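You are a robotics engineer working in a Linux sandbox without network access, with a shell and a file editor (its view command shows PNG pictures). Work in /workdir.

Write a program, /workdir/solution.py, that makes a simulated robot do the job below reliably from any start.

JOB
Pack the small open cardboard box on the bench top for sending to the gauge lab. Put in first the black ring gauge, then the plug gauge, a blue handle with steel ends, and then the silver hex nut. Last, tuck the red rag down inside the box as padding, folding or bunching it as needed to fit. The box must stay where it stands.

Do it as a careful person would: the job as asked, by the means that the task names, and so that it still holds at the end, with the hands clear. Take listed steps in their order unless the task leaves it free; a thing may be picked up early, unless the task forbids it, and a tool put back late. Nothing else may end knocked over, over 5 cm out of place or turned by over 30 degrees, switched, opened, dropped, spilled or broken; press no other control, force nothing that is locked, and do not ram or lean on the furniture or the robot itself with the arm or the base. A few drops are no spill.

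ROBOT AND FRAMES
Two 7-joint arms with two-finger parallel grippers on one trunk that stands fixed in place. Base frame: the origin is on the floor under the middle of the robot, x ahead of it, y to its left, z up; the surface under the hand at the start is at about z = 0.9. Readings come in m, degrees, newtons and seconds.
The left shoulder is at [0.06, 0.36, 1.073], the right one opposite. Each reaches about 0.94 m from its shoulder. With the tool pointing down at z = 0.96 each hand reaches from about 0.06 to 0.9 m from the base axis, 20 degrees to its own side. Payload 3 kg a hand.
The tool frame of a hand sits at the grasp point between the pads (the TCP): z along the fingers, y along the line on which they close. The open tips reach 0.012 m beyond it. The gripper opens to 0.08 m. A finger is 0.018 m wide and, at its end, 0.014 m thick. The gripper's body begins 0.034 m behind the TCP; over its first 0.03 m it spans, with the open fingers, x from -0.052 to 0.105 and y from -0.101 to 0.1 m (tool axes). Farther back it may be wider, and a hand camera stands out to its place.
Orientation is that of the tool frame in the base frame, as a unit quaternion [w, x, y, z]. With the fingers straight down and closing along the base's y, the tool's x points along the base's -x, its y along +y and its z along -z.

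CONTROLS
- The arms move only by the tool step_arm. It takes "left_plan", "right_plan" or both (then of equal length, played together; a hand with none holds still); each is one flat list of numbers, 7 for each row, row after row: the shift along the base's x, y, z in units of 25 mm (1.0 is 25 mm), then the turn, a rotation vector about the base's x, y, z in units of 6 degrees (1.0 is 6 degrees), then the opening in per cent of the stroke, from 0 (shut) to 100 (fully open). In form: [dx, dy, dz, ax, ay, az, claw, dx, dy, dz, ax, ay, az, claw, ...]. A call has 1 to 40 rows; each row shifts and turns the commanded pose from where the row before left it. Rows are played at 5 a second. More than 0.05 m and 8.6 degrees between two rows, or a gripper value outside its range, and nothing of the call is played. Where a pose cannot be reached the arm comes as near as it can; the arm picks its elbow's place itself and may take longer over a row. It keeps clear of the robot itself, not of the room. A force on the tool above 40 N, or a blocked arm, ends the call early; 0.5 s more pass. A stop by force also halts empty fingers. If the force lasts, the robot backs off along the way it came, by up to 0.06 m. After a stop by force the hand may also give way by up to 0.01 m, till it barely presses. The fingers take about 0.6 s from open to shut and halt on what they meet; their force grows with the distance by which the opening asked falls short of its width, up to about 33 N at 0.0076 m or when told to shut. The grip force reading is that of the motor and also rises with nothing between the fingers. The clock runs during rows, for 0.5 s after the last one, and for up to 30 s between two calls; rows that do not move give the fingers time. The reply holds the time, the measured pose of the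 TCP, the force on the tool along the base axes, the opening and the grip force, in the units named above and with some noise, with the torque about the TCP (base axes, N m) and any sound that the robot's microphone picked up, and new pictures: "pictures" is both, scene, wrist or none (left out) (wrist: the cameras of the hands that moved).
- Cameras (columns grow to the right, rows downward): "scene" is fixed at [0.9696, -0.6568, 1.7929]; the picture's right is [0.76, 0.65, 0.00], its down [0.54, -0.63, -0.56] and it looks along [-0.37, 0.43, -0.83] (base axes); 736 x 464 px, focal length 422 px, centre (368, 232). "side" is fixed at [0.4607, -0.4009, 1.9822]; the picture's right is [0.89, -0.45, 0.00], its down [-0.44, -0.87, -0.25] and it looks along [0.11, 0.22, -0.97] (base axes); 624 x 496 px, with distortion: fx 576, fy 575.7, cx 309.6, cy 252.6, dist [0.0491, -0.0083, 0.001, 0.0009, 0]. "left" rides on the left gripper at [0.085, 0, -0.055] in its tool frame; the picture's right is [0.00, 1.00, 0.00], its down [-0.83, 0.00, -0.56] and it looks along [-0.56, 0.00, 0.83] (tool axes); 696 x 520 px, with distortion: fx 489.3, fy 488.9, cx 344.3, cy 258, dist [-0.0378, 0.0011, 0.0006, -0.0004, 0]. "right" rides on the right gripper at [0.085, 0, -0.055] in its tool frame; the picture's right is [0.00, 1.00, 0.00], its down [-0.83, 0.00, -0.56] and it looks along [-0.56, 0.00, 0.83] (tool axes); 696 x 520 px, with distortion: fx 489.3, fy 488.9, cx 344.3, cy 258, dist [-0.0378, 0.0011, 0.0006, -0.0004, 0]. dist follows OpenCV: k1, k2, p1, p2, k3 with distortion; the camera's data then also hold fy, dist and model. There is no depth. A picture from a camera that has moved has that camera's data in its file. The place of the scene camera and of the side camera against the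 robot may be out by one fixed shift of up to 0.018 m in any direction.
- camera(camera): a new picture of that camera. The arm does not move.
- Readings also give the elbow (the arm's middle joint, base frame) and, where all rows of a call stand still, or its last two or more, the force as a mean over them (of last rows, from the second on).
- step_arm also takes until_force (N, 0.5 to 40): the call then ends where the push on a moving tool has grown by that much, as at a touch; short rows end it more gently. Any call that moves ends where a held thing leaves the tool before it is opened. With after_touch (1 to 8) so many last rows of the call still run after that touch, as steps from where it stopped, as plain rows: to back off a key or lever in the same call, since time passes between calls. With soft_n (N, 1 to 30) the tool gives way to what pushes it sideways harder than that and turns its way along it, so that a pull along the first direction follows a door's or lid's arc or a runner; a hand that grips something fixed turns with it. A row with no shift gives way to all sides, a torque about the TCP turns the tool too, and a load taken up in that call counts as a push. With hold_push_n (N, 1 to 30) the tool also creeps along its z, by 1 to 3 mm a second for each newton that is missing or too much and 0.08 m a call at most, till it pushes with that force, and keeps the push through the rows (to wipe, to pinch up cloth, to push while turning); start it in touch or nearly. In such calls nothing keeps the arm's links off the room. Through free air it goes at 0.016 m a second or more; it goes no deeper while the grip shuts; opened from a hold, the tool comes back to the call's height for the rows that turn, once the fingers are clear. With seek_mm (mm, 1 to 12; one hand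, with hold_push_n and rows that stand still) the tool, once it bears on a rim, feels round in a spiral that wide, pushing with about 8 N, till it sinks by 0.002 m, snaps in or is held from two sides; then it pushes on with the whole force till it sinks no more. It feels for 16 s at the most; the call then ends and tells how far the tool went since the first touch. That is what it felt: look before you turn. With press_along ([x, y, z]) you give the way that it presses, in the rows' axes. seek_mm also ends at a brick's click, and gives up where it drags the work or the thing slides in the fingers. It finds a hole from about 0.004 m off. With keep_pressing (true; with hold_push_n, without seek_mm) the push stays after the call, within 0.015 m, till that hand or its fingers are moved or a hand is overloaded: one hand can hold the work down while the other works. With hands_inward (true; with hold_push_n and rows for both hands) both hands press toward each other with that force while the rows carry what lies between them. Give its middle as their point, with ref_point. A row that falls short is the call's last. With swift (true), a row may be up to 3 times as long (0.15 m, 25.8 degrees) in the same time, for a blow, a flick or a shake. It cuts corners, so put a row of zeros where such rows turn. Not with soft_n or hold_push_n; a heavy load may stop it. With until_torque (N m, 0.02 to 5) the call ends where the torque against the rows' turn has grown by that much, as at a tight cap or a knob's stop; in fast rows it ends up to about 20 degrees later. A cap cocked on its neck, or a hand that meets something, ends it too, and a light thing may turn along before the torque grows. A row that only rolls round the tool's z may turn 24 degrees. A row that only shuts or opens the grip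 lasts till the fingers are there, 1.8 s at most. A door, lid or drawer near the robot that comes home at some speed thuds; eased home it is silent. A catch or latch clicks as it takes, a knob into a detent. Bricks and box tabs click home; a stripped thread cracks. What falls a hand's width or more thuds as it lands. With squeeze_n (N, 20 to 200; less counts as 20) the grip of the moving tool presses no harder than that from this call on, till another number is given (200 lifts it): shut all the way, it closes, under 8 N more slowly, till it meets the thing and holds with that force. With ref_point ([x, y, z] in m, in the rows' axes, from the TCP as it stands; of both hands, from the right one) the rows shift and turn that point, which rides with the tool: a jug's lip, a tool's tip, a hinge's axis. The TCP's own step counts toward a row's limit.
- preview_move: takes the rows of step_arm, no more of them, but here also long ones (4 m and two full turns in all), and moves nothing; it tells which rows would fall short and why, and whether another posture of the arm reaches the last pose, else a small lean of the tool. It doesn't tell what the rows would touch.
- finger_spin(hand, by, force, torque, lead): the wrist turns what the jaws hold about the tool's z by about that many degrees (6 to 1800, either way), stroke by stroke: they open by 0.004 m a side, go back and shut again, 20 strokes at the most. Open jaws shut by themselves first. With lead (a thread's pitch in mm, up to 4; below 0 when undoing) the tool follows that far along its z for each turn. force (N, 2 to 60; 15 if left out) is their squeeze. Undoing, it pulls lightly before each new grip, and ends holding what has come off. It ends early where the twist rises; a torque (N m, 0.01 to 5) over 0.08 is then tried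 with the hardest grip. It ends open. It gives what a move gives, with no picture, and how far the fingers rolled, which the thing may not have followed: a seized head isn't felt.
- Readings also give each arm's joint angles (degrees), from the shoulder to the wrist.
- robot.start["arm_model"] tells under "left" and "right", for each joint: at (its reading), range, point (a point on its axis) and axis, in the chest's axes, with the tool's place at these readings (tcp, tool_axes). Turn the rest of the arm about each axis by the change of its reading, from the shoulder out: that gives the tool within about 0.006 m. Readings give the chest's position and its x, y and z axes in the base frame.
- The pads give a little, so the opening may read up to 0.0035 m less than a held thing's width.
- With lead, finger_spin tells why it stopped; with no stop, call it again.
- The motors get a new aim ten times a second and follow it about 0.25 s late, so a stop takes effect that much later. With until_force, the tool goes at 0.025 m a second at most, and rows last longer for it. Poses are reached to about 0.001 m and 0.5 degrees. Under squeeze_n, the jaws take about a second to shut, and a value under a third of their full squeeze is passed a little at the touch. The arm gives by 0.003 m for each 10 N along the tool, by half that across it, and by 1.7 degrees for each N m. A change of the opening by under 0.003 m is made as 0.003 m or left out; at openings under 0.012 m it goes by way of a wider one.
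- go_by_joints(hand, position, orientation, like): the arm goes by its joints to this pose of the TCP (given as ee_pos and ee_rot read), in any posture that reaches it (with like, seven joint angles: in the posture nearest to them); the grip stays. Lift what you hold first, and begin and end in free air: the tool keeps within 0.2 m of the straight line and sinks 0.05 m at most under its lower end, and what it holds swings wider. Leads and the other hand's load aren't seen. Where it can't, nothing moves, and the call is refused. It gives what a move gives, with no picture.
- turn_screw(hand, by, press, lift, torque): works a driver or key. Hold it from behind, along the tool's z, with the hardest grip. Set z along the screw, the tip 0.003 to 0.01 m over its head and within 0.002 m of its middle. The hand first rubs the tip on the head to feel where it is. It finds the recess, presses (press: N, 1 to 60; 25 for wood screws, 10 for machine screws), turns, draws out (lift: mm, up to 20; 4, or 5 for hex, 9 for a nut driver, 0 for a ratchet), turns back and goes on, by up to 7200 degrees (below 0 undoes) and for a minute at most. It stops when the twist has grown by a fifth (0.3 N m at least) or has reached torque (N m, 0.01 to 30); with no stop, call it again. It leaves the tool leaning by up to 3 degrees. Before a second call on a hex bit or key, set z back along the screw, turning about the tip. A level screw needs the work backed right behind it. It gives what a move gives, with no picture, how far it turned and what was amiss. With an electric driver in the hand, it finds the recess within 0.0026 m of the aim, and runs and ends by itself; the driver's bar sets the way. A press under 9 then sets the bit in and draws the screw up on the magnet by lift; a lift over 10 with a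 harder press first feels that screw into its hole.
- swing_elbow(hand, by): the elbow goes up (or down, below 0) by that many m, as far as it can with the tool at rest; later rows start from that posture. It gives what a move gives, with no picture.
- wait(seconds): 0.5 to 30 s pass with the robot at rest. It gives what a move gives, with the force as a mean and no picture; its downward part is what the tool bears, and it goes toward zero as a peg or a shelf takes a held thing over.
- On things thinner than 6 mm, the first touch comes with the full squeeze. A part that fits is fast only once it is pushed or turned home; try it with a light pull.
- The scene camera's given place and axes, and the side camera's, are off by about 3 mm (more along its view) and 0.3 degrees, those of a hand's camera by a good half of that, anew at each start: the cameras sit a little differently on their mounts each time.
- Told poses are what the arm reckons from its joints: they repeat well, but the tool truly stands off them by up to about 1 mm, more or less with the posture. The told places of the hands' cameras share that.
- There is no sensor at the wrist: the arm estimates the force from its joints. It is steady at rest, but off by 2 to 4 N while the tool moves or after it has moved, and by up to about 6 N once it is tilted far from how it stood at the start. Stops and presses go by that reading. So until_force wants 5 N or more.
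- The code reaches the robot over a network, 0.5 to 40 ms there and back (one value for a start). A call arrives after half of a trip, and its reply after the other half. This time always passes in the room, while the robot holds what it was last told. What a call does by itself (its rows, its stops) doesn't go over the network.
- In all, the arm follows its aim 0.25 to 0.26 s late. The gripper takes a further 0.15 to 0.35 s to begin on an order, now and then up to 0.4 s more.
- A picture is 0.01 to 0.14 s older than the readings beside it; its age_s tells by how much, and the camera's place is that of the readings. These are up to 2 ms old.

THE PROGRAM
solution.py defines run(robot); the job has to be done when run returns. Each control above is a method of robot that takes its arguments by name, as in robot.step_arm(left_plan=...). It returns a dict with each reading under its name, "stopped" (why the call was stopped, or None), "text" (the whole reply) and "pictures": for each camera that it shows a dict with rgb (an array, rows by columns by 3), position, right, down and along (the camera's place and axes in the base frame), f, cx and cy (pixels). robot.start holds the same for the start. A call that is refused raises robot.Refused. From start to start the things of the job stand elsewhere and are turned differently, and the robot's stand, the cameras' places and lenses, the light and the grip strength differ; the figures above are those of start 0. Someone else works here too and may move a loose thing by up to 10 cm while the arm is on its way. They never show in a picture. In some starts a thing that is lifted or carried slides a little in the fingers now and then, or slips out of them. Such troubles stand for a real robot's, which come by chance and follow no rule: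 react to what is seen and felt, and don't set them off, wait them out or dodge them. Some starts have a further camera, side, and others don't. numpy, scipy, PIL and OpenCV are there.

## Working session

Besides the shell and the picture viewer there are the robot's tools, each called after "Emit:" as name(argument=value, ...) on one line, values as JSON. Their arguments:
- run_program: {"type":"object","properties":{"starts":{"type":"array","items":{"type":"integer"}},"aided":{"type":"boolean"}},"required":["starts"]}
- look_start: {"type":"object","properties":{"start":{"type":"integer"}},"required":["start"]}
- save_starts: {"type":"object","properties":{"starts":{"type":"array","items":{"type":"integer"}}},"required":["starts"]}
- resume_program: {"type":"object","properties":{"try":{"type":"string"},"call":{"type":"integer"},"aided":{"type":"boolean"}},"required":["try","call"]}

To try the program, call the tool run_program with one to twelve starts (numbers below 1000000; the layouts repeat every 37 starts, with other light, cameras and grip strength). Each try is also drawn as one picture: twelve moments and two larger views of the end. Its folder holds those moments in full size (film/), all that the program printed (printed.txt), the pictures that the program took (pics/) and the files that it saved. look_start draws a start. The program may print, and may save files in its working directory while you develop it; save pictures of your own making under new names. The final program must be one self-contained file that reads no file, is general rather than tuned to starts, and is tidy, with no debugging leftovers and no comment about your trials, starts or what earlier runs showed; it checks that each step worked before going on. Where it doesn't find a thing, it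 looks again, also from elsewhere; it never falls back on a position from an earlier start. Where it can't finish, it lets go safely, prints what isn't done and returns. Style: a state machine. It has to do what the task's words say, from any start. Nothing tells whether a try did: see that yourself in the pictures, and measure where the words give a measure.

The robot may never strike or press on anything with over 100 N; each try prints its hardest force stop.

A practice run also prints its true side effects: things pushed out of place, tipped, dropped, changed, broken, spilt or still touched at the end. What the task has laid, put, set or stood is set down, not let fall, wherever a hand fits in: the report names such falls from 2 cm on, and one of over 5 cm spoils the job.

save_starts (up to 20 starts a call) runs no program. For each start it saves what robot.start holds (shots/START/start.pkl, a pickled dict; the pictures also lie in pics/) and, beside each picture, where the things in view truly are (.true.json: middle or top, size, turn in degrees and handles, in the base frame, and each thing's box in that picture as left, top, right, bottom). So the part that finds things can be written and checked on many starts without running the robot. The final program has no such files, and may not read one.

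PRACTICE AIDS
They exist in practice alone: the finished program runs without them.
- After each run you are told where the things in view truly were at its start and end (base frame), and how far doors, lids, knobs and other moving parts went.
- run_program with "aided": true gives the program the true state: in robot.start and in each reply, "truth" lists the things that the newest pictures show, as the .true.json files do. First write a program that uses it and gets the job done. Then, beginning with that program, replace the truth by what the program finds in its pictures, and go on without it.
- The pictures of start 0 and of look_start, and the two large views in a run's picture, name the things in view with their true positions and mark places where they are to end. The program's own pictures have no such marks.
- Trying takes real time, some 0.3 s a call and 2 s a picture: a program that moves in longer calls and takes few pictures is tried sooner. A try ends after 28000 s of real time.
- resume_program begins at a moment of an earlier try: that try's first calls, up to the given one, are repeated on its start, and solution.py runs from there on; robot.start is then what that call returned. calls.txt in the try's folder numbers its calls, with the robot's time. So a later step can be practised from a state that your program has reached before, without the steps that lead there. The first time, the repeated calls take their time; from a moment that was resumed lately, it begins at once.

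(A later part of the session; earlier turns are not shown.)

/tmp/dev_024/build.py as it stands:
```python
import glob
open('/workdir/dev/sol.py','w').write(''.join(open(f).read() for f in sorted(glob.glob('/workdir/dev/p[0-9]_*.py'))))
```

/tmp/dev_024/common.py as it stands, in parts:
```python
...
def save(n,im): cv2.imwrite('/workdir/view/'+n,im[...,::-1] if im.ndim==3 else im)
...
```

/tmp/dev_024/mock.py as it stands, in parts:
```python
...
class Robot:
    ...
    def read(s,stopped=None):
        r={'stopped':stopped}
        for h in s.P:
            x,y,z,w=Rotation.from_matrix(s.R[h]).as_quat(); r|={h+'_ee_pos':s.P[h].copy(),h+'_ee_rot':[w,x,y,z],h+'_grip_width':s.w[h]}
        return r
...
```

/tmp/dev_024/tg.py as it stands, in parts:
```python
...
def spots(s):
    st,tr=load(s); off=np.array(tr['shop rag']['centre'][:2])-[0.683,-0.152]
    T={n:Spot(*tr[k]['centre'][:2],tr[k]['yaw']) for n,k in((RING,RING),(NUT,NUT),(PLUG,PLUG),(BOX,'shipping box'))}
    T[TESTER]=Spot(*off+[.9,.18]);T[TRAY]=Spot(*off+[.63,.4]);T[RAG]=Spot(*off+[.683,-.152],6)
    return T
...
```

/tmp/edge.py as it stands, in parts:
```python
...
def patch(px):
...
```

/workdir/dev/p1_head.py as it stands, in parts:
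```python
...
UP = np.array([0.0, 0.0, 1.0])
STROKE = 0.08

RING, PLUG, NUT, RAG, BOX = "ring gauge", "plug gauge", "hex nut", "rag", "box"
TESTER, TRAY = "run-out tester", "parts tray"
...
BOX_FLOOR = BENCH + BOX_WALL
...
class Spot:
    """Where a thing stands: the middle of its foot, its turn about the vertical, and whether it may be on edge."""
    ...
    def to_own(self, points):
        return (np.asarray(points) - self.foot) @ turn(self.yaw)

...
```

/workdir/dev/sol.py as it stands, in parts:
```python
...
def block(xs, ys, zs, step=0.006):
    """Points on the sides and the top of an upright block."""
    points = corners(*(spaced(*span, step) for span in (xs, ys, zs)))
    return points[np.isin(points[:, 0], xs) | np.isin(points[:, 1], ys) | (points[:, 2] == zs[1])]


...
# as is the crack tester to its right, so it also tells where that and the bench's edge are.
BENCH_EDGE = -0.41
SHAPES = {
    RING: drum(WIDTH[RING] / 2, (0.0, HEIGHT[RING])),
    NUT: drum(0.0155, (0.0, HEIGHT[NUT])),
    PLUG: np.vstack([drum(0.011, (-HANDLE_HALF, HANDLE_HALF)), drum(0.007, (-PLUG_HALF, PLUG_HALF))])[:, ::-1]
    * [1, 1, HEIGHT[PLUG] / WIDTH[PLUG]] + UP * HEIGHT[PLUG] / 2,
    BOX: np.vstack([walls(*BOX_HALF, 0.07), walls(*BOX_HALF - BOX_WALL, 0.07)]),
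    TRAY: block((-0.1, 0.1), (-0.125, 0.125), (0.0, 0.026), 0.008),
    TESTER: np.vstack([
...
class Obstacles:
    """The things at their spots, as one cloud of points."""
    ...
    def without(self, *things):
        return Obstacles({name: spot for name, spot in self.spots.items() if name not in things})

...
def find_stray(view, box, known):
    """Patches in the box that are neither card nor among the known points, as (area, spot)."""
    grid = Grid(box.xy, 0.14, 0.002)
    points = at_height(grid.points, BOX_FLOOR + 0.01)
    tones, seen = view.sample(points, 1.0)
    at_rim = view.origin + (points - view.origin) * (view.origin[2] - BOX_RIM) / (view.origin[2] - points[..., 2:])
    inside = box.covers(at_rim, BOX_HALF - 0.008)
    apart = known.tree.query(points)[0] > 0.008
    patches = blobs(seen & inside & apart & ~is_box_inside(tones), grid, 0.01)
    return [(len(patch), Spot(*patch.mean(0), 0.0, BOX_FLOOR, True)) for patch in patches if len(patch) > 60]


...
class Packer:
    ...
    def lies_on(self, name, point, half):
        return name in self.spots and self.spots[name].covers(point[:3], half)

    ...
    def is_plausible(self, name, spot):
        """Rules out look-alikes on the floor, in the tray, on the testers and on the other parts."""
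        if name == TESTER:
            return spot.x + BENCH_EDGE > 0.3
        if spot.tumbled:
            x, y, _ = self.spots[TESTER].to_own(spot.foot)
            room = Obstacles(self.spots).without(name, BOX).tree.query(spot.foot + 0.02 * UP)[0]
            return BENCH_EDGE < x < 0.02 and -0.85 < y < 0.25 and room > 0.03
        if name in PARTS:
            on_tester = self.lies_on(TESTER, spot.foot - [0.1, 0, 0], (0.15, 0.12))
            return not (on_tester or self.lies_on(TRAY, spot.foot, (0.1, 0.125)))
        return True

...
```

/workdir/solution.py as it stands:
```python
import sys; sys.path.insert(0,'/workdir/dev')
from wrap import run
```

```bash
cd /workdir/dev; python - <<'E'
def sub(f,a,b):
    s=open(f).read(); assert s.count(a)==1,(f,a,s.count(a)); open(f,'w').write(s.replace(a,b))
sub('p2_hand.py','''BENCH_EDGE = -0.41
''','''BENCH_EDGE = -0.41
WORK_AREA = np.array([(BENCH_EDGE, -0.85), (0.02, 0.25)])
TESTER_MIDDLE, TESTER_HALF = np.array([0.1, 0.0, 0.0]), np.array([0.15, 0.12])
TRAY_HALF = np.array([0.1, 0.125])
''')
sub('p2_hand.py','''    TRAY: block((-0.1, 0.1), (-0.125, 0.125), (0.0, 0.026), 0.008),''','''    TRAY: block(*np.outer(TRAY_HALF, (-1, 1)), (0.0, 0.026), 0.008),''')
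sub('p6_job.py','''            return spot.x + BENCH_EDGE > 0.3
''','''            return spot.x + BENCH_EDGE > ROBOT_FRONT
''')
sub('p6_job.py','''            x, y, _ = self.spots[TESTER].to_own(spot.foot)
            room = Obstacles(self.spots).without(name, BOX).tree.query(spot.foot + 0.02 * UP)[0]
            return BENCH_EDGE < x < 0.02 and -0.85 < y < 0.25 and room > 0.03
''','''            place = self.spots[TESTER].to_own(spot.foot)[:2]
            room = Obstacles(self.spots).without(name, BOX).tree.query(spot.foot + 0.02 * UP)[0]
            return np.all((WORK_AREA[0] < place) & (place < WORK_AREA[1])) and room > 0.03
''')
sub('p6_job.py','''            on_tester = self.lies_on(TESTER, spot.foot - [0.1, 0, 0], (0.15, 0.12))
            return not (on_tester or self.lies_on(TRAY, spot.foot, (0.1, 0.125)))
''','''            on_tester = self.lies_on(TESTER, spot.foot - TESTER_MIDDLE, TESTER_HALF)
            return not (on_tester or self.lies_on(TRAY, spot.foot, TRAY_HALF))
''')
sub('p1_head.py','''STROKE = 0.08
''','''STROKE = 0.08
ROBOT_FRONT = 0.3
''')
sub('p3_see.py','''    return [(len(patch), Spot(*patch.mean(0), 0.0, BOX_FLOOR, True)) for patch in patches if len(patch) > 60]''',
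'''    return [(len(patch), Spot(*patch.mean(0), z=BOX_FLOOR, tumbled=True)) for patch in patches if len(patch) > 60]''')
s=open('p4_plan.py').read(); open('p4_plan.py','w').write('\n'+s)
E
python build.py; python - <<'E'
import sys; sys.path.insert(0,'/workdir/dev')
import importlib.util, numpy as np
def load(p,n):
    s=importlib.util.spec_from_file_location(n,p); m=importlib.util.module_from_spec(s); sys.modules[n]=m; s.loader.exec_module(m); return m
a=load('/workdir/dev/sol.py','a'); b=load('/tmp/dev_024/sol.py','b')
for k in a.SHAPES: print(k, a.SHAPES[k].shape, np.allclose(a.SHAPES[k],b.SHAPES[k]))
E
grep -n -B3 -A2 "^# ------" sol.py | head -80; awk 'length>120' sol.py; timeout 500 python mock.py 0 11 2>&1 | tail -20
```

```text
ring gauge (482, 3) True
hex nut (193, 3) True
plug gauge (616, 3) True
box (4864, 3) True
parts tray (1355, 3) True
run-out tester (8299, 3) True
40-PLUG_HALF = 0.062
41-
42-
43:# ---------------------------------------------------------------- geometry
44-
45-def turn(yaw):
--
101-        return float(np.linalg.norm(self.xy - other.xy))
102-
103-
104:# ---------------------------------------------------------------- the hand and the arm
105-# A pose is an array (x, y, z, yaw, roll, pitch). With all angles zero the fingers point
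106-# down and close along the base's y; a negative pitch raises the hand's camera.
--
211-    return pose + leans[np.argmin(strain(side, pose + leans) + np.linalg.norm(leans, axis=1))]
212-
213-
214:# ---------------------------------------------------------------- what stands on the bench
215-
216-def spaced(low, high, step):
--
293-        return min(arm, *(solid.distance(near) for solid in solids))
294-
295-
296:# ---------------------------------------------------------------- seeing
297-
298-class View:
--
654-    return RIM[(is_red(tones) & seen)[0]]
655-
656-
657:# ---------------------------------------------------------------- planning
658-
659-TRAVEL_GAP = 0.02
--
884-    raise Trouble(f"there is no free way for the {side} hand")
885-
886-
887:# ---------------------------------------------------------------- driving an arm
888-
889-TOUCH = 7.0
--
963-        return view
964-
965-
966:# ---------------------------------------------------------------- the job
967-
968-ORDER = (RING, PLUG, NUT, RAG)
0 ok 44 t12 
1 ok 32 t11 
2 ok 32 t10 
3 ok 36 t11 
4 ok 34 t13 
5 ok 34 t10 
6 ok 28 t11 
7 ok 28 t8 
8 ok 30 t10 
9 ok 30 t8 
10 ok 44 t14 
```

```bash
cd /workdir/dev; cp sol.py ../solution.py; rm -rf /tmp/dev_025; mkdir /tmp/dev_025; cp *.py /tmp/dev_025/
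```

```text
(no output)
```

Emit:
run_program(starts=[20,21,22,23,24,25,26,27,28,29], aided=false)

```text
start 20: the program ran to its end; ended at 253 s after 98 calls; force stops 0; side effects: none; picture: runs/025_start20/film.png
truly, at the start (base frame, m): ring gauge middle [0.628, 0.022, 0.91], turned -41.0 degrees; shipping box middle [0.687, -0.475, 0.935], turned -41.0 degrees; plug gauge middle [0.877, -0.067, 0.91], turned -68.0 degrees; hex nut middle [0.647, 0.128, 0.907], turned 161.0 degrees; shop rag middle [0.733, -0.152, 0.901], its own corners [[0.62, -0.063, 0.901], [0.642, -0.259, 0.901], [0.839, -0.238, 0.901], [0.817, -0.042, 0.901]], 100% lying open
truly, at the end (base frame, m): ring gauge middle [0.638, -0.464, 0.914], turned -72.0 degrees; shipping box middle [0.687, -0.475, 0.935], turned -41.0 degrees; plug gauge middle [0.721, -0.512, 0.914], turned -131.0 degrees; hex nut middle [0.679, -0.417, 0.911], turned 108.0 degrees; shop rag middle [0.695, -0.468, 0.926], its own corners [[0.738, -0.558, 0.905], [0.648, -0.426, 0.925], [0.614, -0.443, 0.915], [0.713, -0.561, 0.923]], 50% lying open; shaft middle [0.679, 0.427, 0.915], turned -90.0 degrees; shaft middle [0.68, 0.483, 0.915], turned -90.0 degrees; shaft middle [0.678, 0.373, 0.915], turned -90.0 degrees; parts tray middle [0.68, 0.4, 0.912], turned -90.0 degrees; shaft middle [0.682, 0.316, 0.915], turned -91.0 degrees
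truly, parts that move: run-out tester crank turns from 0 (shut) to 360 (open) degrees: 0 at the start, 0 to 0 on the way, 0 at the end; run-out tester front roller turns from 0 (shut) to 360 (open) degrees: 0 at the start, 0 to 0 on the way, 0 at the end; run-out tester dial plunger slides from 0 (shut) to 6 (open) mm: -0 at the start, -0 to -0 on the way, -0 at the end; run-out tester rear roller turns from 0 (shut) to 360 (open) degrees: 0 at the start, 0 to 0 on the way, 0 at the end; wipes drawer slides from 0 (shut) to 368 (open) mm: -0 at the start, -0 to -0 on the way, -0 at the end; crack tester sprung tail contact slides from 0 (shut) to 7 (open) mm: 0 at the start, 0 to 0 on the way, 0 at the end

start 21: the program ran to its end; ended at 274 s after 98 calls; force stops 0; side effects: none; picture: runs/025_start21/film.png
truly, at the start (base frame, m): ring gauge middle [0.701, 0.009, 0.91], turned -119.0 degrees; shipping box middle [0.671, -0.458, 0.935], turned 135.0 degrees; plug gauge middle [0.815, 0.251, 0.91], turned 110.0 degrees; hex nut middle [0.53, 0.16, 0.907], turned -40.0 degrees; shop rag middle [0.683, -0.202, 0.901], its own corners [[0.57, -0.113, 0.901], [0.592, -0.309, 0.901], [0.789, -0.288, 0.901], [0.767, -0.092, 0.901]], 100% lying open; shaft middle [0.632, 0.266, 0.915], turned -91.0 degrees; shaft middle [0.628, 0.323, 0.915], turned -90.0 degrees; parts tray middle [0.63, 0.35, 0.912], turned -90.0 degrees; shaft middle [0.629, 0.377, 0.915], turned -90.0 degrees; run-out tester front roller middle [0.9, 0.13, 0.97], turned to 0.0 degrees (shut 0.0, open 360.0); run-out tester dial plunger middle [0.948, 0.13, 0.993], slid to -0.0 (shut 0.0, open 0.006); shaft middle [0.63, 0.433, 0.915], turned -90.0 degrees; run-out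 tester rear roller middle [0.94, 0.13, 0.97], turned to 0.0 degrees (shut 0.0, open 360.0); run-out tester crank middle [0.901, -0.029, 0.98], turned to 0.0 degrees (shut 0.0, open 360.0)
truly, at the end (base frame, m): ring gauge middle [0.624, -0.442, 0.914], turned -151.0 degrees; shipping box middle [0.671, -0.458, 0.935], turned 135.0 degrees; plug gauge middle [0.708, -0.488, 0.914], turned 46.0 degrees; hex nut middle [0.666, -0.398, 0.911], turned -76.0 degrees; shop rag middle [0.665, -0.44, 0.925], its own corners [[0.657, -0.529, 0.914], [0.659, -0.417, 0.91], [0.598, -0.407, 0.905], [0.632, -0.488, 0.917]], 34% lying open; shaft middle [0.63, 0.433, 0.915], turned -90.0 degrees; shaft middle [0.629, 0.377, 0.915], turned -90.0 degrees; shaft middle [0.628, 0.323, 0.915], turned -90.0 degrees; parts tray middle [0.63, 0.35, 0.912], turned -90.0 degrees; shaft middle [0.632, 0.266, 0.915], turned -91.0 degrees
truly, parts that move: run-out tester front roller turns from 0 (shut) to 360 (open) degrees: 0 at the start, 0 to 0 on the way, 0 at the end; run-out tester dial plunger slides from 0 (shut) to 6 (open) mm: -0 at the start, -0 to -0 on the way, -0 at the end; run-out tester rear roller turns from 0 (shut) to 360 (open) degrees: 0 at the start, 0 to 0 on the way, 0 at the end; run-out tester crank turns from 0 (shut) to 360 (open) degrees: 0 at the start, 0 to 0 on the way, 0 at the end; wipes drawer slides from 0 (shut) to 368 (open) mm: -0 at the start, -0 to -0 on the way, -0 at the end; crack tester clamp lever turns from 0 (shut) to 60 (open) degrees: 0 at the start, 0 to 0 on the way, 0 at the end; roughness tester trace button slides from 0 (shut) to 5 (open) mm: -0 at the start, -0 to -0 on the way, -0 at the end; roughness tester power switch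 turns from 0 (shut) to 70 (open) degrees: 0 at the start, 0 to 0 on the way, 0 at the end

start 22: the program ran to its end; ended at 392 s after 154 calls; force stops 0; side effects: plug gauge on the floor; picture: runs/025_start22/film.png
truly, at the start (base frame, m): ring gauge middle [0.843, -0.058, 0.91], turned -120.0 degrees; shipping box middle [0.773, -0.553, 0.935], turned 169.0 degrees; plug gauge middle [0.702, 0.111, 0.91], turned 70.0 degrees; hex nut middle [0.621, 0.062, 0.907], turned -24.0 degrees; shop rag middle [0.782, -0.252, 0.901], its own corners [[0.67, -0.163, 0.901], [0.692, -0.359, 0.901], [0.889, -0.338, 0.901], [0.867, -0.142, 0.901]], 100% lying open; shaft middle [0.732, 0.216, 0.915], turned -91.0 degrees; shaft middle [0.728, 0.273, 0.915], turned -90.0 degrees; parts tray middle [0.73, 0.3, 0.912], turned -90.0 degrees
truly, at the end (base frame, m): ring gauge middle [0.81, -0.595, 0.914], turned 124.0 degrees; shipping box middle [0.773, -0.553, 0.935], turned 169.0 degrees; plug gauge middle [0.42, 0.034, 0.01], turned -33.0 degrees; hex nut middle [0.817, -0.524, 0.911], turned -36.0 degrees; shop rag middle [0.777, -0.541, 0.92], its own corners [[0.867, -0.6, 0.913], [0.723, -0.53, 0.905], [0.704, -0.531, 0.905], [0.852, -0.604, 0.925]], 52% lying open; shaft middle [0.73, 0.383, 0.915], turned -90.0 degrees; shaft middle [0.729, 0.327, 0.915], turned -90.0 degrees; parts tray middle [0.73, 0.3, 0.912], turned -90.0 degrees; shaft middle [0.728, 0.273, 0.915], turned -90.0 degrees
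truly, parts that move: run-out tester crank turns from 0 (shut) to 360 (open) degrees: 0 at the start, 0 to 0 on the way, 0 at the end; run-out tester front roller turns from 0 (shut) to 360 (open) degrees: 0 at the start, 0 to 0 on the way, 0 at the end; run-out tester dial plunger slides from 0 (shut) to 6 (open) mm: -0 at the start, -0 to -0 on the way, -0 at the end; run-out tester rear roller turns from 0 (shut) to 360 (open) degrees: 0 at the start, 0 to 0 on the way, 0 at the end; wipes drawer slides from 0 (shut) to 368 (open) mm: -0 at the start, -0 to -0 on the way, -0 at the end; crack tester clamp lever turns from 0 (shut) to 60 (open) degrees: 0 at the start, 0 to 0 on the way, 0 at the end; crack tester sprung tail contact slides from 0 (shut) to 7 (open) mm: 0 at the start, 0 to 0 on the way, 0 at the end
plug gauge: the right hand was stopped on its way (stopped in row 21 (right hand): the held thing left the tool; the commanded pose is now the measured one)
plug gauge: it is not between the fingers
plug gauge: the right hand was stopped on its way (stopped in row 9 (right hand): the held thing left the tool; the commanded pose is now the measured one)
hex nut: the right hand was stopped on its way (stopped in row 27 (right hand): the held thing left the tool; the commanded pose is now the measured one)

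start 23: the program ran to its end; ended at 294 s after 113 calls; force stops 0; side effects: none; picture: runs/025_start23/film.png
truly, at the start (base frame, m): ring gauge middle [0.615, 0.029, 0.91], turned -70.0 degrees; shipping box middle [0.736, -0.507, 0.935], turned 161.0 degrees; plug gauge middle [0.777, 0.037, 0.91], turned 118.0 degrees; hex nut middle [0.671, -0.089, 0.907], turned -44.0 degrees; shop rag middle [0.733, -0.252, 0.901], its own corners [[0.62, -0.163, 0.901], [0.642, -0.359, 0.901], [0.839, -0.338, 0.901], [0.817, -0.142, 0.901]], 100% lying open; shaft middle [0.682, 0.216, 0.915], turned -91.0 degrees; shaft middle [0.678, 0.273, 0.915], turned -90.0 degrees; parts tray middle [0.68, 0.3, 0.912], turned -90.0 degrees; shaft middle [0.679, 0.327, 0.915], turned -90.0 degrees
truly, at the end (base frame, m): ring gauge middle [0.688, -0.514, 0.914], turned -77.0 degrees; shipping box middle [0.736, -0.507, 0.935], turned 161.0 degrees; plug gauge middle [0.784, -0.518, 0.914], turned 73.0 degrees; hex nut middle [0.717, -0.459, 0.911], turned 132.0 degrees; shop rag middle [0.744, -0.493, 0.924], its own corners [[0.815, -0.569, 0.905], [0.707, -0.472, 0.914], [0.641, -0.481, 0.905], [0.799, -0.572, 0.915]], 51% lying open; shaft middle [0.68, 0.383, 0.915], turned -90.0 degrees; shaft middle [0.679, 0.327, 0.915], turned -90.0 degrees; parts tray middle [0.68, 0.3, 0.912], turned -90.0 degrees; shaft middle [0.678, 0.273, 0.915], turned -90.0 degrees; valve spool middle [0.636, 0.737, 0.935], turned -29.0 degrees; shaft middle [0.682, 0.216, 0.915], turned -91.0 degrees
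truly, parts that move: run-out tester crank turns from 0 (shut) to 360 (open) degrees: 0 at the start, 0 to 0 on the way, 0 at the end; run-out tester front roller turns from 0 (shut) to 360 (open) degrees: 0 at the start, 0 to 0 on the way, 0 at the end; run-out tester dial plunger slides from 0 (shut) to 6 (open) mm: -0 at the start, -0 to -0 on the way, -0 at the end; run-out tester rear roller turns from 0 (shut) to 360 (open) degrees: 0 at the start, 0 to 0 on the way, 0 at the end; wipes drawer slides from 0 (shut) to 368 (open) mm: -0 at the start, -0 to -0 on the way, -0 at the end; roughness tester trace button slides from 0 (shut) to 5 (open) mm: -0 at the start, -0 to -0 on the way, -0 at the end
plug gauge: the right hand was stopped on its way (stopped in row 10 (right hand): the held thing left the tool; the commanded pose is now the measured one)

start 24: the program ran to its end; ended at 237 s after 83 calls; force stops 0; side effects: none; picture: runs/025_start24/film.png
truly, at the start (base frame, m): ring gauge middle [0.657, 0.136, 0.91], turned -36.0 degrees; shipping box middle [0.619, -0.514, 0.935], turned 16.0 degrees; plug gauge middle [0.731, -0.009, 0.91], turned 142.0 degrees; hex nut middle [0.55, 0.035, 0.907], turned 66.0 degrees; shop rag middle [0.683, -0.202, 0.901], its own corners [[0.57, -0.113, 0.901], [0.592, -0.309, 0.901], [0.789, -0.288, 0.901], [0.767, -0.092, 0.901]], 100% lying open; shaft middle [0.632, 0.266, 0.915], turned -91.0 degrees; shaft middle [0.628, 0.323, 0.915], turned -90.0 degrees; parts tray middle [0.63, 0.35, 0.912], turned -90.0 degrees; shaft middle [0.629, 0.377, 0.915], turned -90.0 degrees; shaft middle [0.63, 0.433, 0.915], turned -90.0 degrees; run-out tester front roller middle [0.9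, 0.13, 0.97], turned to 0.0 degrees (shut 0.0, open 360.0); run-out tester dial plunger middle [0.948, 0.13, 0.993], slid to -0.0 (shut 0.0, open 0.006); run-out tester rear roller middle [0.94, 0.13, 0.97], turned to 0.0 degrees (shut 0.0, open 360.0)
truly, at the end (base frame, m): ring gauge middle [0.571, -0.502, 0.914], turned 164.0 degrees; shipping box middle [0.619, -0.514, 0.935], turned 16.0 degrees; plug gauge middle [0.666, -0.496, 0.914], turned 108.0 degrees; hex nut middle [0.588, -0.552, 0.911], turned 104.0 degrees; shop rag middle [0.623, -0.533, 0.92], its own corners [[0.7, -0.457, 0.905], [0.526, -0.505, 0.919], [0.525, -0.542, 0.905], [0.682, -0.464, 0.909]], 57% lying open; shaft middle [0.63, 0.433, 0.915], turned -90.0 degrees; shaft middle [0.629, 0.377, 0.915], turned -90.0 degrees; shaft middle [0.628, 0.323, 0.915], turned -90.0 degrees; parts tray middle [0.63, 0.35, 0.912], turned -90.0 degrees; shaft middle [0.632, 0.266, 0.915], turned -91.0 degrees
truly, parts that move: run-out tester front roller turns from 0 (shut) to 360 (open) degrees: 0 at the start, 0 to 0 on the way, 0 at the end; run-out tester dial plunger slides from 0 (shut) to 6 (open) mm: -0 at the start, -0 to -0 on the way, -0 at the end; run-out tester rear roller turns from 0 (shut) to 360 (open) degrees: 0 at the start, 0 to 0 on the way, 0 at the end; run-out tester crank turns from 0 (shut) to 360 (open) degrees: 0 at the start, 0 to 0 on the way, 0 at the end; wipes drawer slides from 0 (shut) to 368 (open) mm: -0 at the start, -0 to -0 on the way, -0 at the end; crack tester clamp lever turns from 0 (shut) to 60 (open) degrees: 0 at the start, 0 to 0 on the way, 0 at the end; crack tester power switch turns from 0 (shut) to 70 (open) degrees: -0 at the start,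 -0 to -0 on the way, -0 at the end

start 25: the program ran to its end; ended at 304 s after 124 calls; force stops 0; side effects: none; picture: runs/025_start25/film.png
truly, at the start (base frame, m): ring gauge middle [0.807, 0.104, 0.91], turned -61.0 degrees; shipping box middle [0.725, -0.5, 0.935], turned -164.0 degrees; plug gauge middle [0.909, -0.168, 0.91], turned 165.0 degrees; hex nut middle [0.874, -0.035, 0.907], turned 177.0 degrees; shop rag middle [0.733, -0.252, 0.901], its own corners [[0.62, -0.163, 0.901], [0.642, -0.359, 0.901], [0.839, -0.338, 0.901], [0.817, -0.142, 0.901]], 100% lying open; shaft middle [0.682, 0.216, 0.915], turned -91.0 degrees; shaft middle [0.678, 0.273, 0.915], turned -90.0 degrees; parts tray middle [0.68, 0.3, 0.912], turned -90.0 degrees; shaft middle [0.679, 0.327, 0.915], turned -90.0 degrees
truly, at the end (base frame, m): ring gauge middle [0.676, -0.49, 0.914], turned 137.0 degrees; shipping box middle [0.725, -0.5, 0.935], turned -164.0 degrees; plug gauge middle [0.773, -0.49, 0.914], turned -75.0 degrees; hex nut middle [0.701, -0.543, 0.911], turned -133.0 degrees; shop rag middle [0.73, -0.512, 0.925], its own corners [[0.8, -0.434, 0.905], [0.643, -0.475, 0.925], [0.644, -0.542, 0.905], [0.783, -0.446, 0.92]], 49% lying open; shaft middle [0.68, 0.383, 0.915], turned -90.0 degrees; shaft middle [0.679, 0.327, 0.915], turned -90.0 degrees; parts tray middle [0.68, 0.3, 0.912], turned -90.0 degrees; shaft middle [0.678, 0.273, 0.915], turned -90.0 degrees; valve spool middle [0.636, 0.737, 0.935], turned -29.0 degrees; shaft middle [0.682, 0.216, 0.915], turned -91.0 degrees
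truly, parts that move: run-out tester crank turns from 0 (shut) to 360 (open) degrees: 0 at the start, 0 to 0 on the way, 0 at the end; run-out tester front roller turns from 0 (shut) to 360 (open) degrees: 0 at the start, 0 to 0 on the way, 0 at the end; run-out tester dial plunger slides from 0 (shut) to 6 (open) mm: -0 at the start, -0 to -0 on the way, -0 at the end; run-out tester rear roller turns from 0 (shut) to 360 (open) degrees: 0 at the start, 0 to 0 on the way, 0 at the end; wipes drawer slides from 0 (shut) to 368 (open) mm: -0 at the start, -0 to -0 on the way, -0 at the end; roughness tester trace button slides from 0 (shut) to 5 (open) mm: -0 at the start, -0 to -0 on the way, -0 at the end; roughness tester power switch turns from 0 (shut) to 70 (open) degrees: 0 at the start, 0 to 0 on the way, 0 at the end

start 26: the program ran to its end; ended at 326 s after 125 calls; force stops 0; side effects: none; picture: runs/025_start26/film.png
truly, at the start (base frame, m): ring gauge middle [0.736, 0.225, 0.91], turned 81.0 degrees; shipping box middle [0.716, -0.441, 0.935], turned -115.0 degrees; plug gauge middle [0.941, -0.081, 0.91], turned 124.0 degrees; hex nut middle [0.652, 0.118, 0.907], turned -119.0 degrees; shop rag middle [0.783, -0.152, 0.901], its own corners [[0.67, -0.063, 0.901], [0.692, -0.259, 0.901], [0.889, -0.238, 0.901], [0.867, -0.042, 0.901]], 100% lying open; shaft middle [0.732, 0.316, 0.915], turned -91.0 degrees; shaft middle [0.728, 0.373, 0.915], turned -90.0 degrees; parts tray middle [0.73, 0.4, 0.912], turned -90.0 degrees; shaft middle [0.729, 0.427, 0.915], turned -90.0 degrees
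truly, at the end (base frame, m): ring gauge middle [0.678, -0.472, 0.914], turned -32.0 degrees; shipping box middle [0.716, -0.44, 0.935], turned -115.0 degrees; plug gauge middle [0.733, -0.392, 0.914], turned 155.0 degrees; hex nut middle [0.735, -0.485, 0.911], turned -24.0 degrees; shop rag middle [0.736, -0.449, 0.921], its own corners [[0.722, -0.339, 0.905], [0.657, -0.512, 0.921], [0.685, -0.534, 0.905], [0.718, -0.36, 0.916]], 56% lying open; shaft middle [0.729, 0.427, 0.915], turned -90.0 degrees; shaft middle [0.73, 0.483, 0.915], turned -90.0 degrees; shaft middle [0.728, 0.373, 0.915], turned -90.0 degrees; parts tray middle [0.73, 0.4, 0.912], turned -90.0 degrees; shaft middle [0.732, 0.316, 0.915], turned -91.0 degrees
truly, parts that move: run-out tester crank turns from 0 (shut) to 360 (open) degrees: 0 at the start, 0 to 0 on the way, 0 at the end; run-out tester front roller turns from 0 (shut) to 360 (open) degrees: 0 at the start, 0 to 0 on the way, 0 at the end; run-out tester dial plunger slides from 0 (shut) to 6 (open) mm: -0 at the start, -0 to -0 on the way, -0 at the end; run-out tester rear roller turns from 0 (shut) to 360 (open) degrees: 0 at the start, 0 to 0 on the way, 0 at the end; wipes drawer slides from 0 (shut) to 368 (open) mm: -0 at the start, -0 to -0 on the way, -0 at the end; crack tester power switch turns from 0 (shut) to 70 (open) degrees: -0 at the start, -0 to -0 on the way, -0 at the end
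hex nut: it is no longer where it was

start 27: the program ran to its end; ended at 257 s after 96 calls; force stops 0; side effects: none; picture: runs/025_start27/film.png
truly, at the start (base frame, m): ring gauge middle [0.796, 0.056, 0.91], turned -169.0 degrees; shipping box middle [0.667, -0.491, 0.935], turned 136.0 degrees; plug gauge middle [0.615, 0.167, 0.91], turned 36.0 degrees; hex nut middle [0.736, -0.05, 0.907], turned -64.0 degrees; shop rag middle [0.733, -0.202, 0.901], its own corners [[0.62, -0.113, 0.901], [0.642, -0.309, 0.901], [0.839, -0.288, 0.901], [0.817, -0.092, 0.901]], 100% lying open; shaft middle [0.682, 0.266, 0.915], turned -91.0 degrees; shaft middle [0.678, 0.323, 0.915], turned -90.0 degrees; parts tray middle [0.68, 0.35, 0.912], turned -90.0 degrees; shaft middle [0.679, 0.377, 0.915], turned -90.0 degrees; run-out tester front roller middle [0.95, 0.13, 0.97], turned to 0.0 degrees (shut 0.0, open 360.0); run-out tester crank middle [0.951, -0.029, 0.98], turned to 0.0 degrees (shut 0.0, open 360.0); run-out tester dial plunger middle [0.998, 0.13, 0.993], slid to -0.0 (shut 0.0, open 0.006); shaft middle [0.68, 0.433, 0.915], turned -90.0 degrees; run-out tester rear roller middle [0.99, 0.13, 0.97], turned to 0.0 degrees (shut 0.0, open 360.0)
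truly, at the end (base frame, m): ring gauge middle [0.62, -0.476, 0.914], turned 162.0 degrees; shipping box middle [0.667, -0.491, 0.935], turned 136.0 degrees; plug gauge middle [0.705, -0.522, 0.914], turned 48.0 degrees; hex nut middle [0.662, -0.433, 0.911], turned -74.0 degrees; shop rag middle [0.683, -0.481, 0.923], its own corners [[0.716, -0.577, 0.905], [0.66, -0.444, 0.922], [0.593, -0.434, 0.905], [0.702, -0.575, 0.912]], 51% lying open; shaft middle [0.68, 0.433, 0.915], turned -90.0 degrees; shaft middle [0.679, 0.377, 0.915], turned -90.0 degrees; shaft middle [0.678, 0.323, 0.915], turned -90.0 degrees; parts tray middle [0.68, 0.35, 0.912], turned -90.0 degrees; shaft middle [0.682, 0.266, 0.915], turned -91.0 degrees
truly, parts that move: run-out tester front roller turns from 0 (shut) to 360 (open) degrees: 0 at the start, 0 to 0 on the way, 0 at the end; run-out tester crank turns from 0 (shut) to 360 (open) degrees: 0 at the start, 0 to 0 on the way, 0 at the end; run-out tester dial plunger slides from 0 (shut) to 6 (open) mm: -0 at the start, -0 to -0 on the way, -0 at the end; run-out tester rear roller turns from 0 (shut) to 360 (open) degrees: 0 at the start, 0 to 0 on the way, 0 at the end; wipes drawer slides from 0 (shut) to 368 (open) mm: -0 at the start, -0 to -0 on the way, -0 at the end

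start 28: the program ran to its end; ended at 272 s after 98 calls; force stops 0; side effects: none; picture: runs/025_start28/film.png
truly, at the start (base frame, m): ring gauge middle [0.708, 0.157, 0.91], turned 159.0 degrees; shipping box middle [0.796, -0.453, 0.935], turned 72.0 degrees; plug gauge middle [0.716, 0.051, 0.91], turned -158.0 degrees; hex nut middle [0.91, 0.088, 0.907], turned -62.0 degrees; shop rag middle [0.783, -0.202, 0.901], its own corners [[0.67, -0.113, 0.901], [0.692, -0.309, 0.901], [0.889, -0.288, 0.901], [0.867, -0.092, 0.901]], 100% lying open; shaft middle [0.732, 0.266, 0.915], turned -91.0 degrees; shaft middle [0.728, 0.323, 0.915], turned -90.0 degrees
truly, at the end (base frame, m): ring gauge middle [0.781, -0.402, 0.914], turned -50.0 degrees; shipping box middle [0.796, -0.453, 0.935], turned 72.0 degrees; plug gauge middle [0.773, -0.5, 0.914], turned 163.0 degrees; hex nut middle [0.834, -0.426, 0.911], turned 42.0 degrees; shop rag middle [0.802, -0.444, 0.928], its own corners [[0.793, -0.351, 0.909], [0.727, -0.479, 0.916], [0.751, -0.507, 0.913], [0.798, -0.373, 0.923]], 39% lying open; shaft middle [0.73, 0.433, 0.915], turned -90.0 degrees; shaft middle [0.729, 0.377, 0.915], turned -90.0 degrees; shaft middle [0.728, 0.323, 0.915], turned -90.0 degrees; parts tray middle [0.73, 0.35, 0.912], turned -90.0 degrees
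truly, parts that move: run-out tester crank turns from 0 (shut) to 360 (open) degrees: 0 at the start, 0 to 0 on the way, 0 at the end; run-out tester front roller turns from 0 (shut) to 360 (open) degrees: 0 at the start, 0 to 0 on the way, 0 at the end; run-out tester dial plunger slides from 0 (shut) to 6 (open) mm: -0 at the start, -0 to -0 on the way, -0 at the end; run-out tester rear roller turns from 0 (shut) to 360 (open) degrees: 0 at the start, 0 to 0 on the way, 0 at the end; wipes drawer slides from 0 (shut) to 368 (open) mm: -0 at the start, -0 to -0 on the way, -0 at the end; crack tester power switch turns from 0 (shut) to 70 (open) degrees: -0 at the start, -0 to -0 on the way, -0 at the end; crack tester bath button slides from 0 (shut) to 5 (open) mm: -0 at the start, -0 to -0 on the way, -0 at the end; crack tester sprung tail contact slides from 0 (shut) to 7 (open) mm: 0 at the start, 0 to 0 on the way, 0 at the end

start 29: the program ran to its end; ended at 236 s after 83 calls; force stops 0; side effects: none; picture: runs/025_start29/film.png
truly, at the start (base frame, m): ring gauge middle [0.622, -0.01, 0.91], turned -123.0 degrees; shipping box middle [0.702, -0.588, 0.935], turned 84.0 degrees; plug gauge middle [0.707, 0.102, 0.91], turned -145.0 degrees; hex nut middle [0.657, -0.108, 0.907], turned -150.0 degrees; shop rag middle [0.733, -0.252, 0.901], its own corners [[0.62, -0.163, 0.901], [0.642, -0.359, 0.901], [0.839, -0.338, 0.901], [0.817, -0.142, 0.901]], 100% lying open; shaft middle [0.682, 0.216, 0.915], turned -91.0 degrees
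truly, at the end (base frame, m): ring gauge middle [0.673, -0.627, 0.914], turned 153.0 degrees; shipping box middle [0.702, -0.588, 0.935], turned 84.0 degrees; plug gauge middle [0.7, -0.535, 0.914], turned 171.0 degrees; hex nut middle [0.735, -0.635, 0.911], turned 115.0 degrees; shop rag middle [0.714, -0.589, 0.922], its own corners [[0.678, -0.488, 0.905], [0.649, -0.668, 0.922], [0.678, -0.684, 0.912], [0.681, -0.5, 0.909]], 57% lying open; shaft middle [0.68, 0.383, 0.915], turned -90.0 degrees; shaft middle [0.679, 0.327, 0.915], turned -90.0 degrees; parts tray middle [0.68, 0.3, 0.912], turned -90.0 degrees; shaft middle [0.678, 0.273, 0.915], turned -90.0 degrees; valve spool middle [0.636, 0.737, 0.935], turned -29.0 degrees; shaft middle [0.682, 0.216, 0.915], turned -91.0 degrees
truly, parts that move: run-out tester crank turns from 0 (shut) to 360 (open) degrees: 0 at the start, 0 to 0 on the way, 0 at the end; run-out tester front roller turns from 0 (shut) to 360 (open) degrees: 0 at the start, 0 to 0 on the way, 0 at the end; run-out tester dial plunger slides from 0 (shut) to 6 (open) mm: -0 at the start, -0 to -0 on the way, -0 at the end; run-out tester rear roller turns from 0 (shut) to 360 (open) degrees: 0 at the start, 0 to 0 on the way, 0 at the end; wipes drawer slides from 0 (shut) to 368 (open) mm: -0 at the start, -0 to -0 on the way, -0 at the end; crack tester clamp lever turns from 0 (shut) to 60 (open) degrees: 0 at the start, 0 to 0 on the way, 0 at the end; crack tester sprung tail contact slides from 0 (shut) to 7 (open) mm: 0 at the start, 0 to 0 on the way, 0 at the end; crack tester tail quill slides from 0 (shut) to 44 (open) mm: 0 at the start, 0 to 0 on the way, 0 at the end
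```

View /workdir/runs/025_start22/film.png

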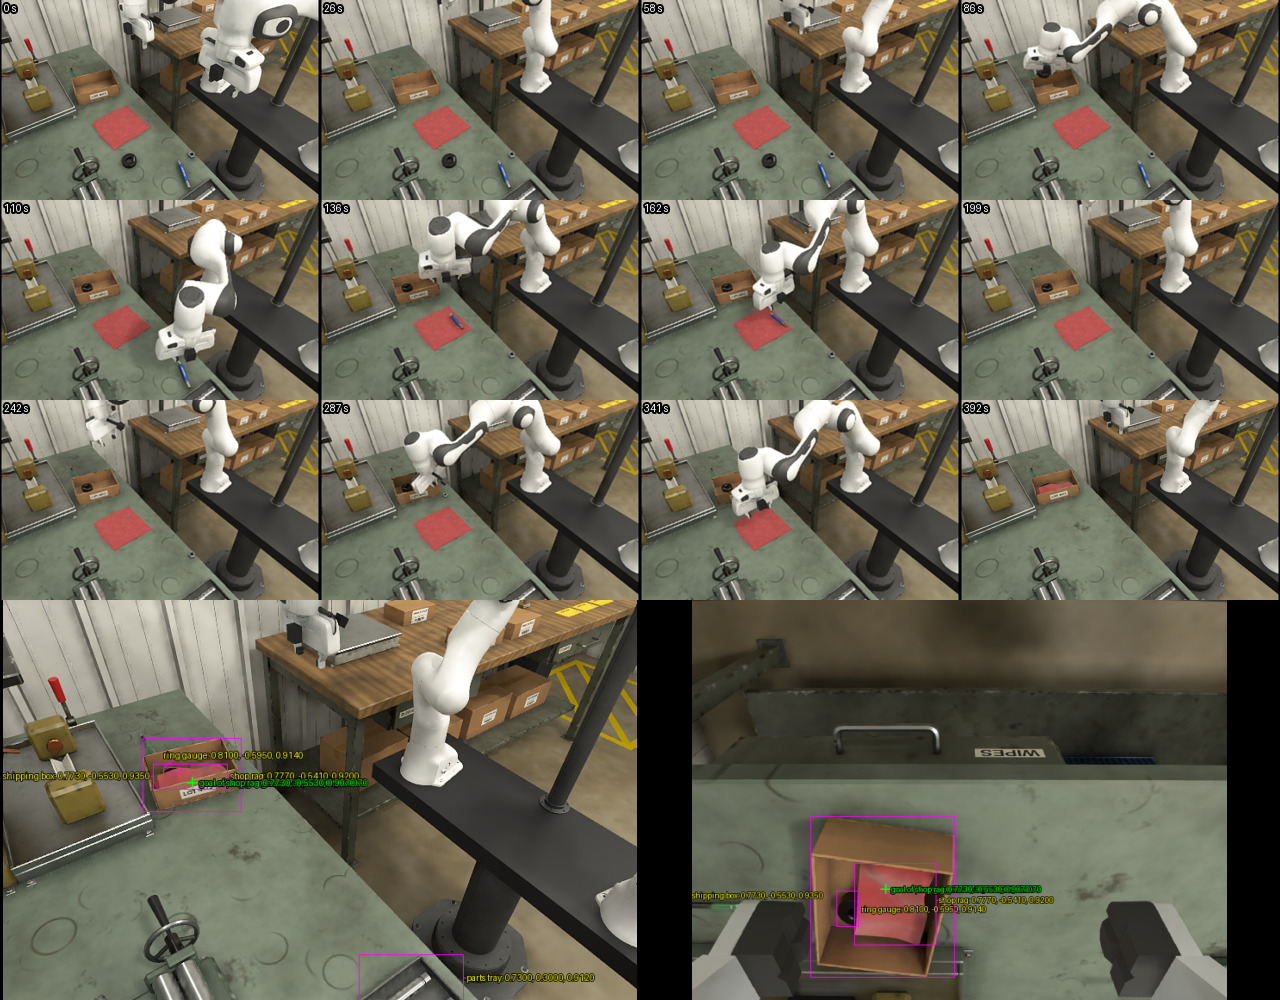

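```bash
cd /workdir; ls runs/025_start22 runs/025_start22/pics runs/025_start22/film; cut -c1-230 runs/025_start22/calls.txt | sed -n 1,160p
```

```text
runs/025_start22:
calls.txt
film
film.png
pics
printed.txt
solution.py

runs/025_start22/film:
00_0s.png
01_26s.png
02_58s.png
03_86s.png
04_110s.png
05_136s.png
06_162s.png
07_199s.png
08_242s.png
09_287s.png
10_341s.png
11_392s.png

runs/025_start22/pics:
000_left.json
000_left.png
000_right.json
000_right.png
000_scene.json
000_scene.png
000_side.json
000_side.png
004_right.json
004_right.png
007_right.json
007_right.png
010_right.json
010_right.png
014_left.json
014_left.png
017_left.json
017_left.png
021_right.json
021_right.png
024_right.json
024_right.png
027_right.json
027_right.png
034_right.json
034_right.png
042_right.json
042_right.png
045_right.json
045_right.png
048_right.json
048_right.png
058_right.json
058_right.png
061_right.json
061_right.png
063_right.json
063_right.png
067_right.json
067_right.png
075_right.json
075_right.png
077_right.json
077_right.png
080_right.json
080_right.png
083_right.json
083_right.png
093_right.json
093_right.png
095_right.json
095_right.png
097_right.json
097_right.png
099_right.json
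099_right.png
102_right.json
102_right.png
105_left.json
105_left.png
107_left.json
107_left.png
110_left.json
110_left.png
112_left.json
112_left.png
116_right.json
116_right.png
118_right.json
118_right.png
121_right.json
121_right.png
123_right.json
123_right.png
126_right.json
126_right.png
128_right.json
128_right.png
131_right.json
131_right.png
134_right.json
134_right.png
143_right.json
143_right.png
145_right.json
145_right.png
147_right.json
147_right.png
151_right.json
151_right.png
156_right.json
156_right.png
163_right.json
163_right.png
165_right.json
165_right.png
168_right.json
168_right.png
180_right.json
180_right.png
183_right.json
183_right.png
185_right.json
185_right.png
1 5.0 s step_arm
2 8.2 s step_arm
3 8.2 s camera
4 14.9 s step_arm
5 15.0 s camera
6 25.6 s step_arm
7 25.7 s camera
8 33.2 s step_arm
9 36.4 s step_arm
10 36.4 s camera
11 46.3 s step_arm
12 46.4 s camera
13 57.9 s step_arm
14 61.7 s step_arm
15 61.7 s camera
16 70.3 s step_arm
17 70.3 s camera
18 71.2 s step_arm
19 74.0 s step_arm
20 74.0 s camera
21 76.2 s step_arm
22 78.3 s step_arm
23 79.6 s step_arm
24 86.3 s step_arm
25 86.3 s camera
26 90.9 s step_arm
27 91.7 s step_arm
28 93.0 s step_arm
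29 95.5 s step_arm
30 100.1 s step_arm
31 100.2 s camera
32 110.3 s step_arm
33 110.3 s camera
34 111.4 s step_arm
35 114.4 s step_arm
36 114.4 s camera
37 116.3 s step_arm
38 118.1 s step_arm
39 119.4 s step_arm
40 126.2 s step_arm
41 127.4 s step_arm
42 129.1 s step_arm
43 132.5 s step_arm
44 132.5 s camera
45 135.7 s step_arm
46 135.7 s camera
47 139.4 s step_arm
48 139.5 s camera
49 140.6 s step_arm
50 143.5 s step_arm
51 143.6 s camera
52 145.7 s step_arm
53 147.3 s step_arm
54 148.8 s step_arm
55 149.9 s step_arm
56 151.7 s step_arm
57 155.2 s step_arm
58 155.3 s camera
59 158.4 s step_arm
60 158.5 s camera
61 162.3 s step_arm
62 162.3 s camera
63 163.5 s step_arm
64 166.2 s step_arm
65 166.2 s camera
66 168.4 s step_arm
67 169.9 s step_arm
68 171.3 s step_arm
69 176.7 s step_arm
70 177.9 s step_arm
71 179.8 s step_arm
72 184.4 s step_arm
73 184.4 s camera
74 187.2 s step_arm
75 187.2 s camera
76 191.4 s step_arm
77 191.4 s camera
78 193.7 s step_arm
79 193.7 s camera
80 199.4 s step_arm
81 199.4 s camera
82 202.5 s step_arm
83 205.6 s step_arm
84 205.7 s camera
85 209.1 s step_arm
86 209.2 s camera
87 212.4 s step_arm
88 212.4 s camera
89 217.1 s step_arm
90 217.1 s camera
91 223.8 s step_arm
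92 228.7 s step_arm
93 228.8 s camera
94 233.6 s step_arm
95 233.7 s camera
96 241.9 s step_arm
97 241.9 s camera
98 249.6 s step_arm
99 249.7 s camera
100 256.3 s step_arm
101 256.4 s camera
102 260.9 s step_arm
103 260.9 s camera
104 271.1 s step_arm
105 271.1 s camera
106 272.1 s step_arm
107 275.1 s step_arm
108 275.1 s camera
109 277.1 s step_arm
110 279.2 s step_arm
111 280.5 s step_arm
112 287.0 s step_arm
113 288.2 s step_arm
114 289.9 s step_arm
115 293.3 s step_arm
116 293.3 s camera
117 296.5 s step_arm
118 296.5 s camera
119 300.5 s step_arm
120 300.5 s camera
121 301.5 s step_arm
122 304.4 s step_arm
123 304.5 s camera
124 306.7 s step_arm
125 308.7 s step_arm
126 310.1 s step_arm
127 318.4 s step_arm
128 318.4 s camera
129 322.7 s step_arm
130 323.4 s step_arm
131 325.0 s step_arm
132 327.5 s step_arm
133 331.7 s step_arm
134 331.7 s camera
135 337.5 s step_arm
136 337.6 s camera
137 341.2 s step_arm
138 341.2 s camera
139 346.0 s step_arm
140 346.9 s step_arm
141 353.4 s step_arm
142 356.6 s step_arm
143 361.0 s step_arm
144 369.0 s step_arm
145 370.7 s step_arm
146 372.2 s step_arm
147 375.0 s step_arm
148 377.4 s step_arm
149 377.4 s camera
150 380.2 s step_arm
151 380.2 s camera
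152 385.2 s step_arm
153 385.2 s camera
154 392.2 s step_arm
```

```bash
cd /workdir; python - <<'E'
from PIL import Image, ImageDraw
import json
ids=['058_right','061_right','063_right','067_right','075_right','077_right','080_right','083_right','093_right','095_right','131_right','134_right']
W,H=464,347
im=Image.new('RGB',(W*4,H*3))
for k,i in enumerate(ids):
    p=Image.open(f'runs/025_start22/pics/{i}.png').convert('RGB').resize((W,H))
    j=json.load(open(f'runs/025_start22/pics/{i}.json'))
    ImageDraw.Draw(p).text((4,4),i+' '+str([round(x,3) for x in j['position']]),fill=(255,255,0))
    im.paste(p,(k%4*W,k//4*H))
im.save('view/a.png')
E
cat dev/slips.py
```

```text
import glob,re,sys
for f in sorted(glob.glob('/workdir/runs/'+sys.argv[1]+'*/log.txt')):
    L=open(f).read().splitlines(); st=''; t0=None; prev=None
    for i,l in enumerate(L):
        if l[:1].isupper(): st=l.split(' cpu')[0]
        m=re.match(r'\s+\d+ ([\d.]+) ([rl]) (\d+) .*?\[([-\d., ]+)\] F .* w ([\d.]+)',l)
        if not m: continue
        t=float(m[1]); w=float(m[5])
        if st.startswith('GRASP') and m[3]=='3' and 'until' not in l and w>.01: t0=t; w0=w
        if t0 and ('left the tool' in l or (w<.005 and 'rag' not in st and prev and prev>.012)):
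            nxt=next((x for x in L[i:] if 'TRUTH '+st.split("'")[1] in x),'')
            print(f.split('/')[3],st,'dt %.1f'%(t-t0),'w0',w0,m[4],'->',nxt.split('->')[-1][:34]); t0=None
        prev=w
```

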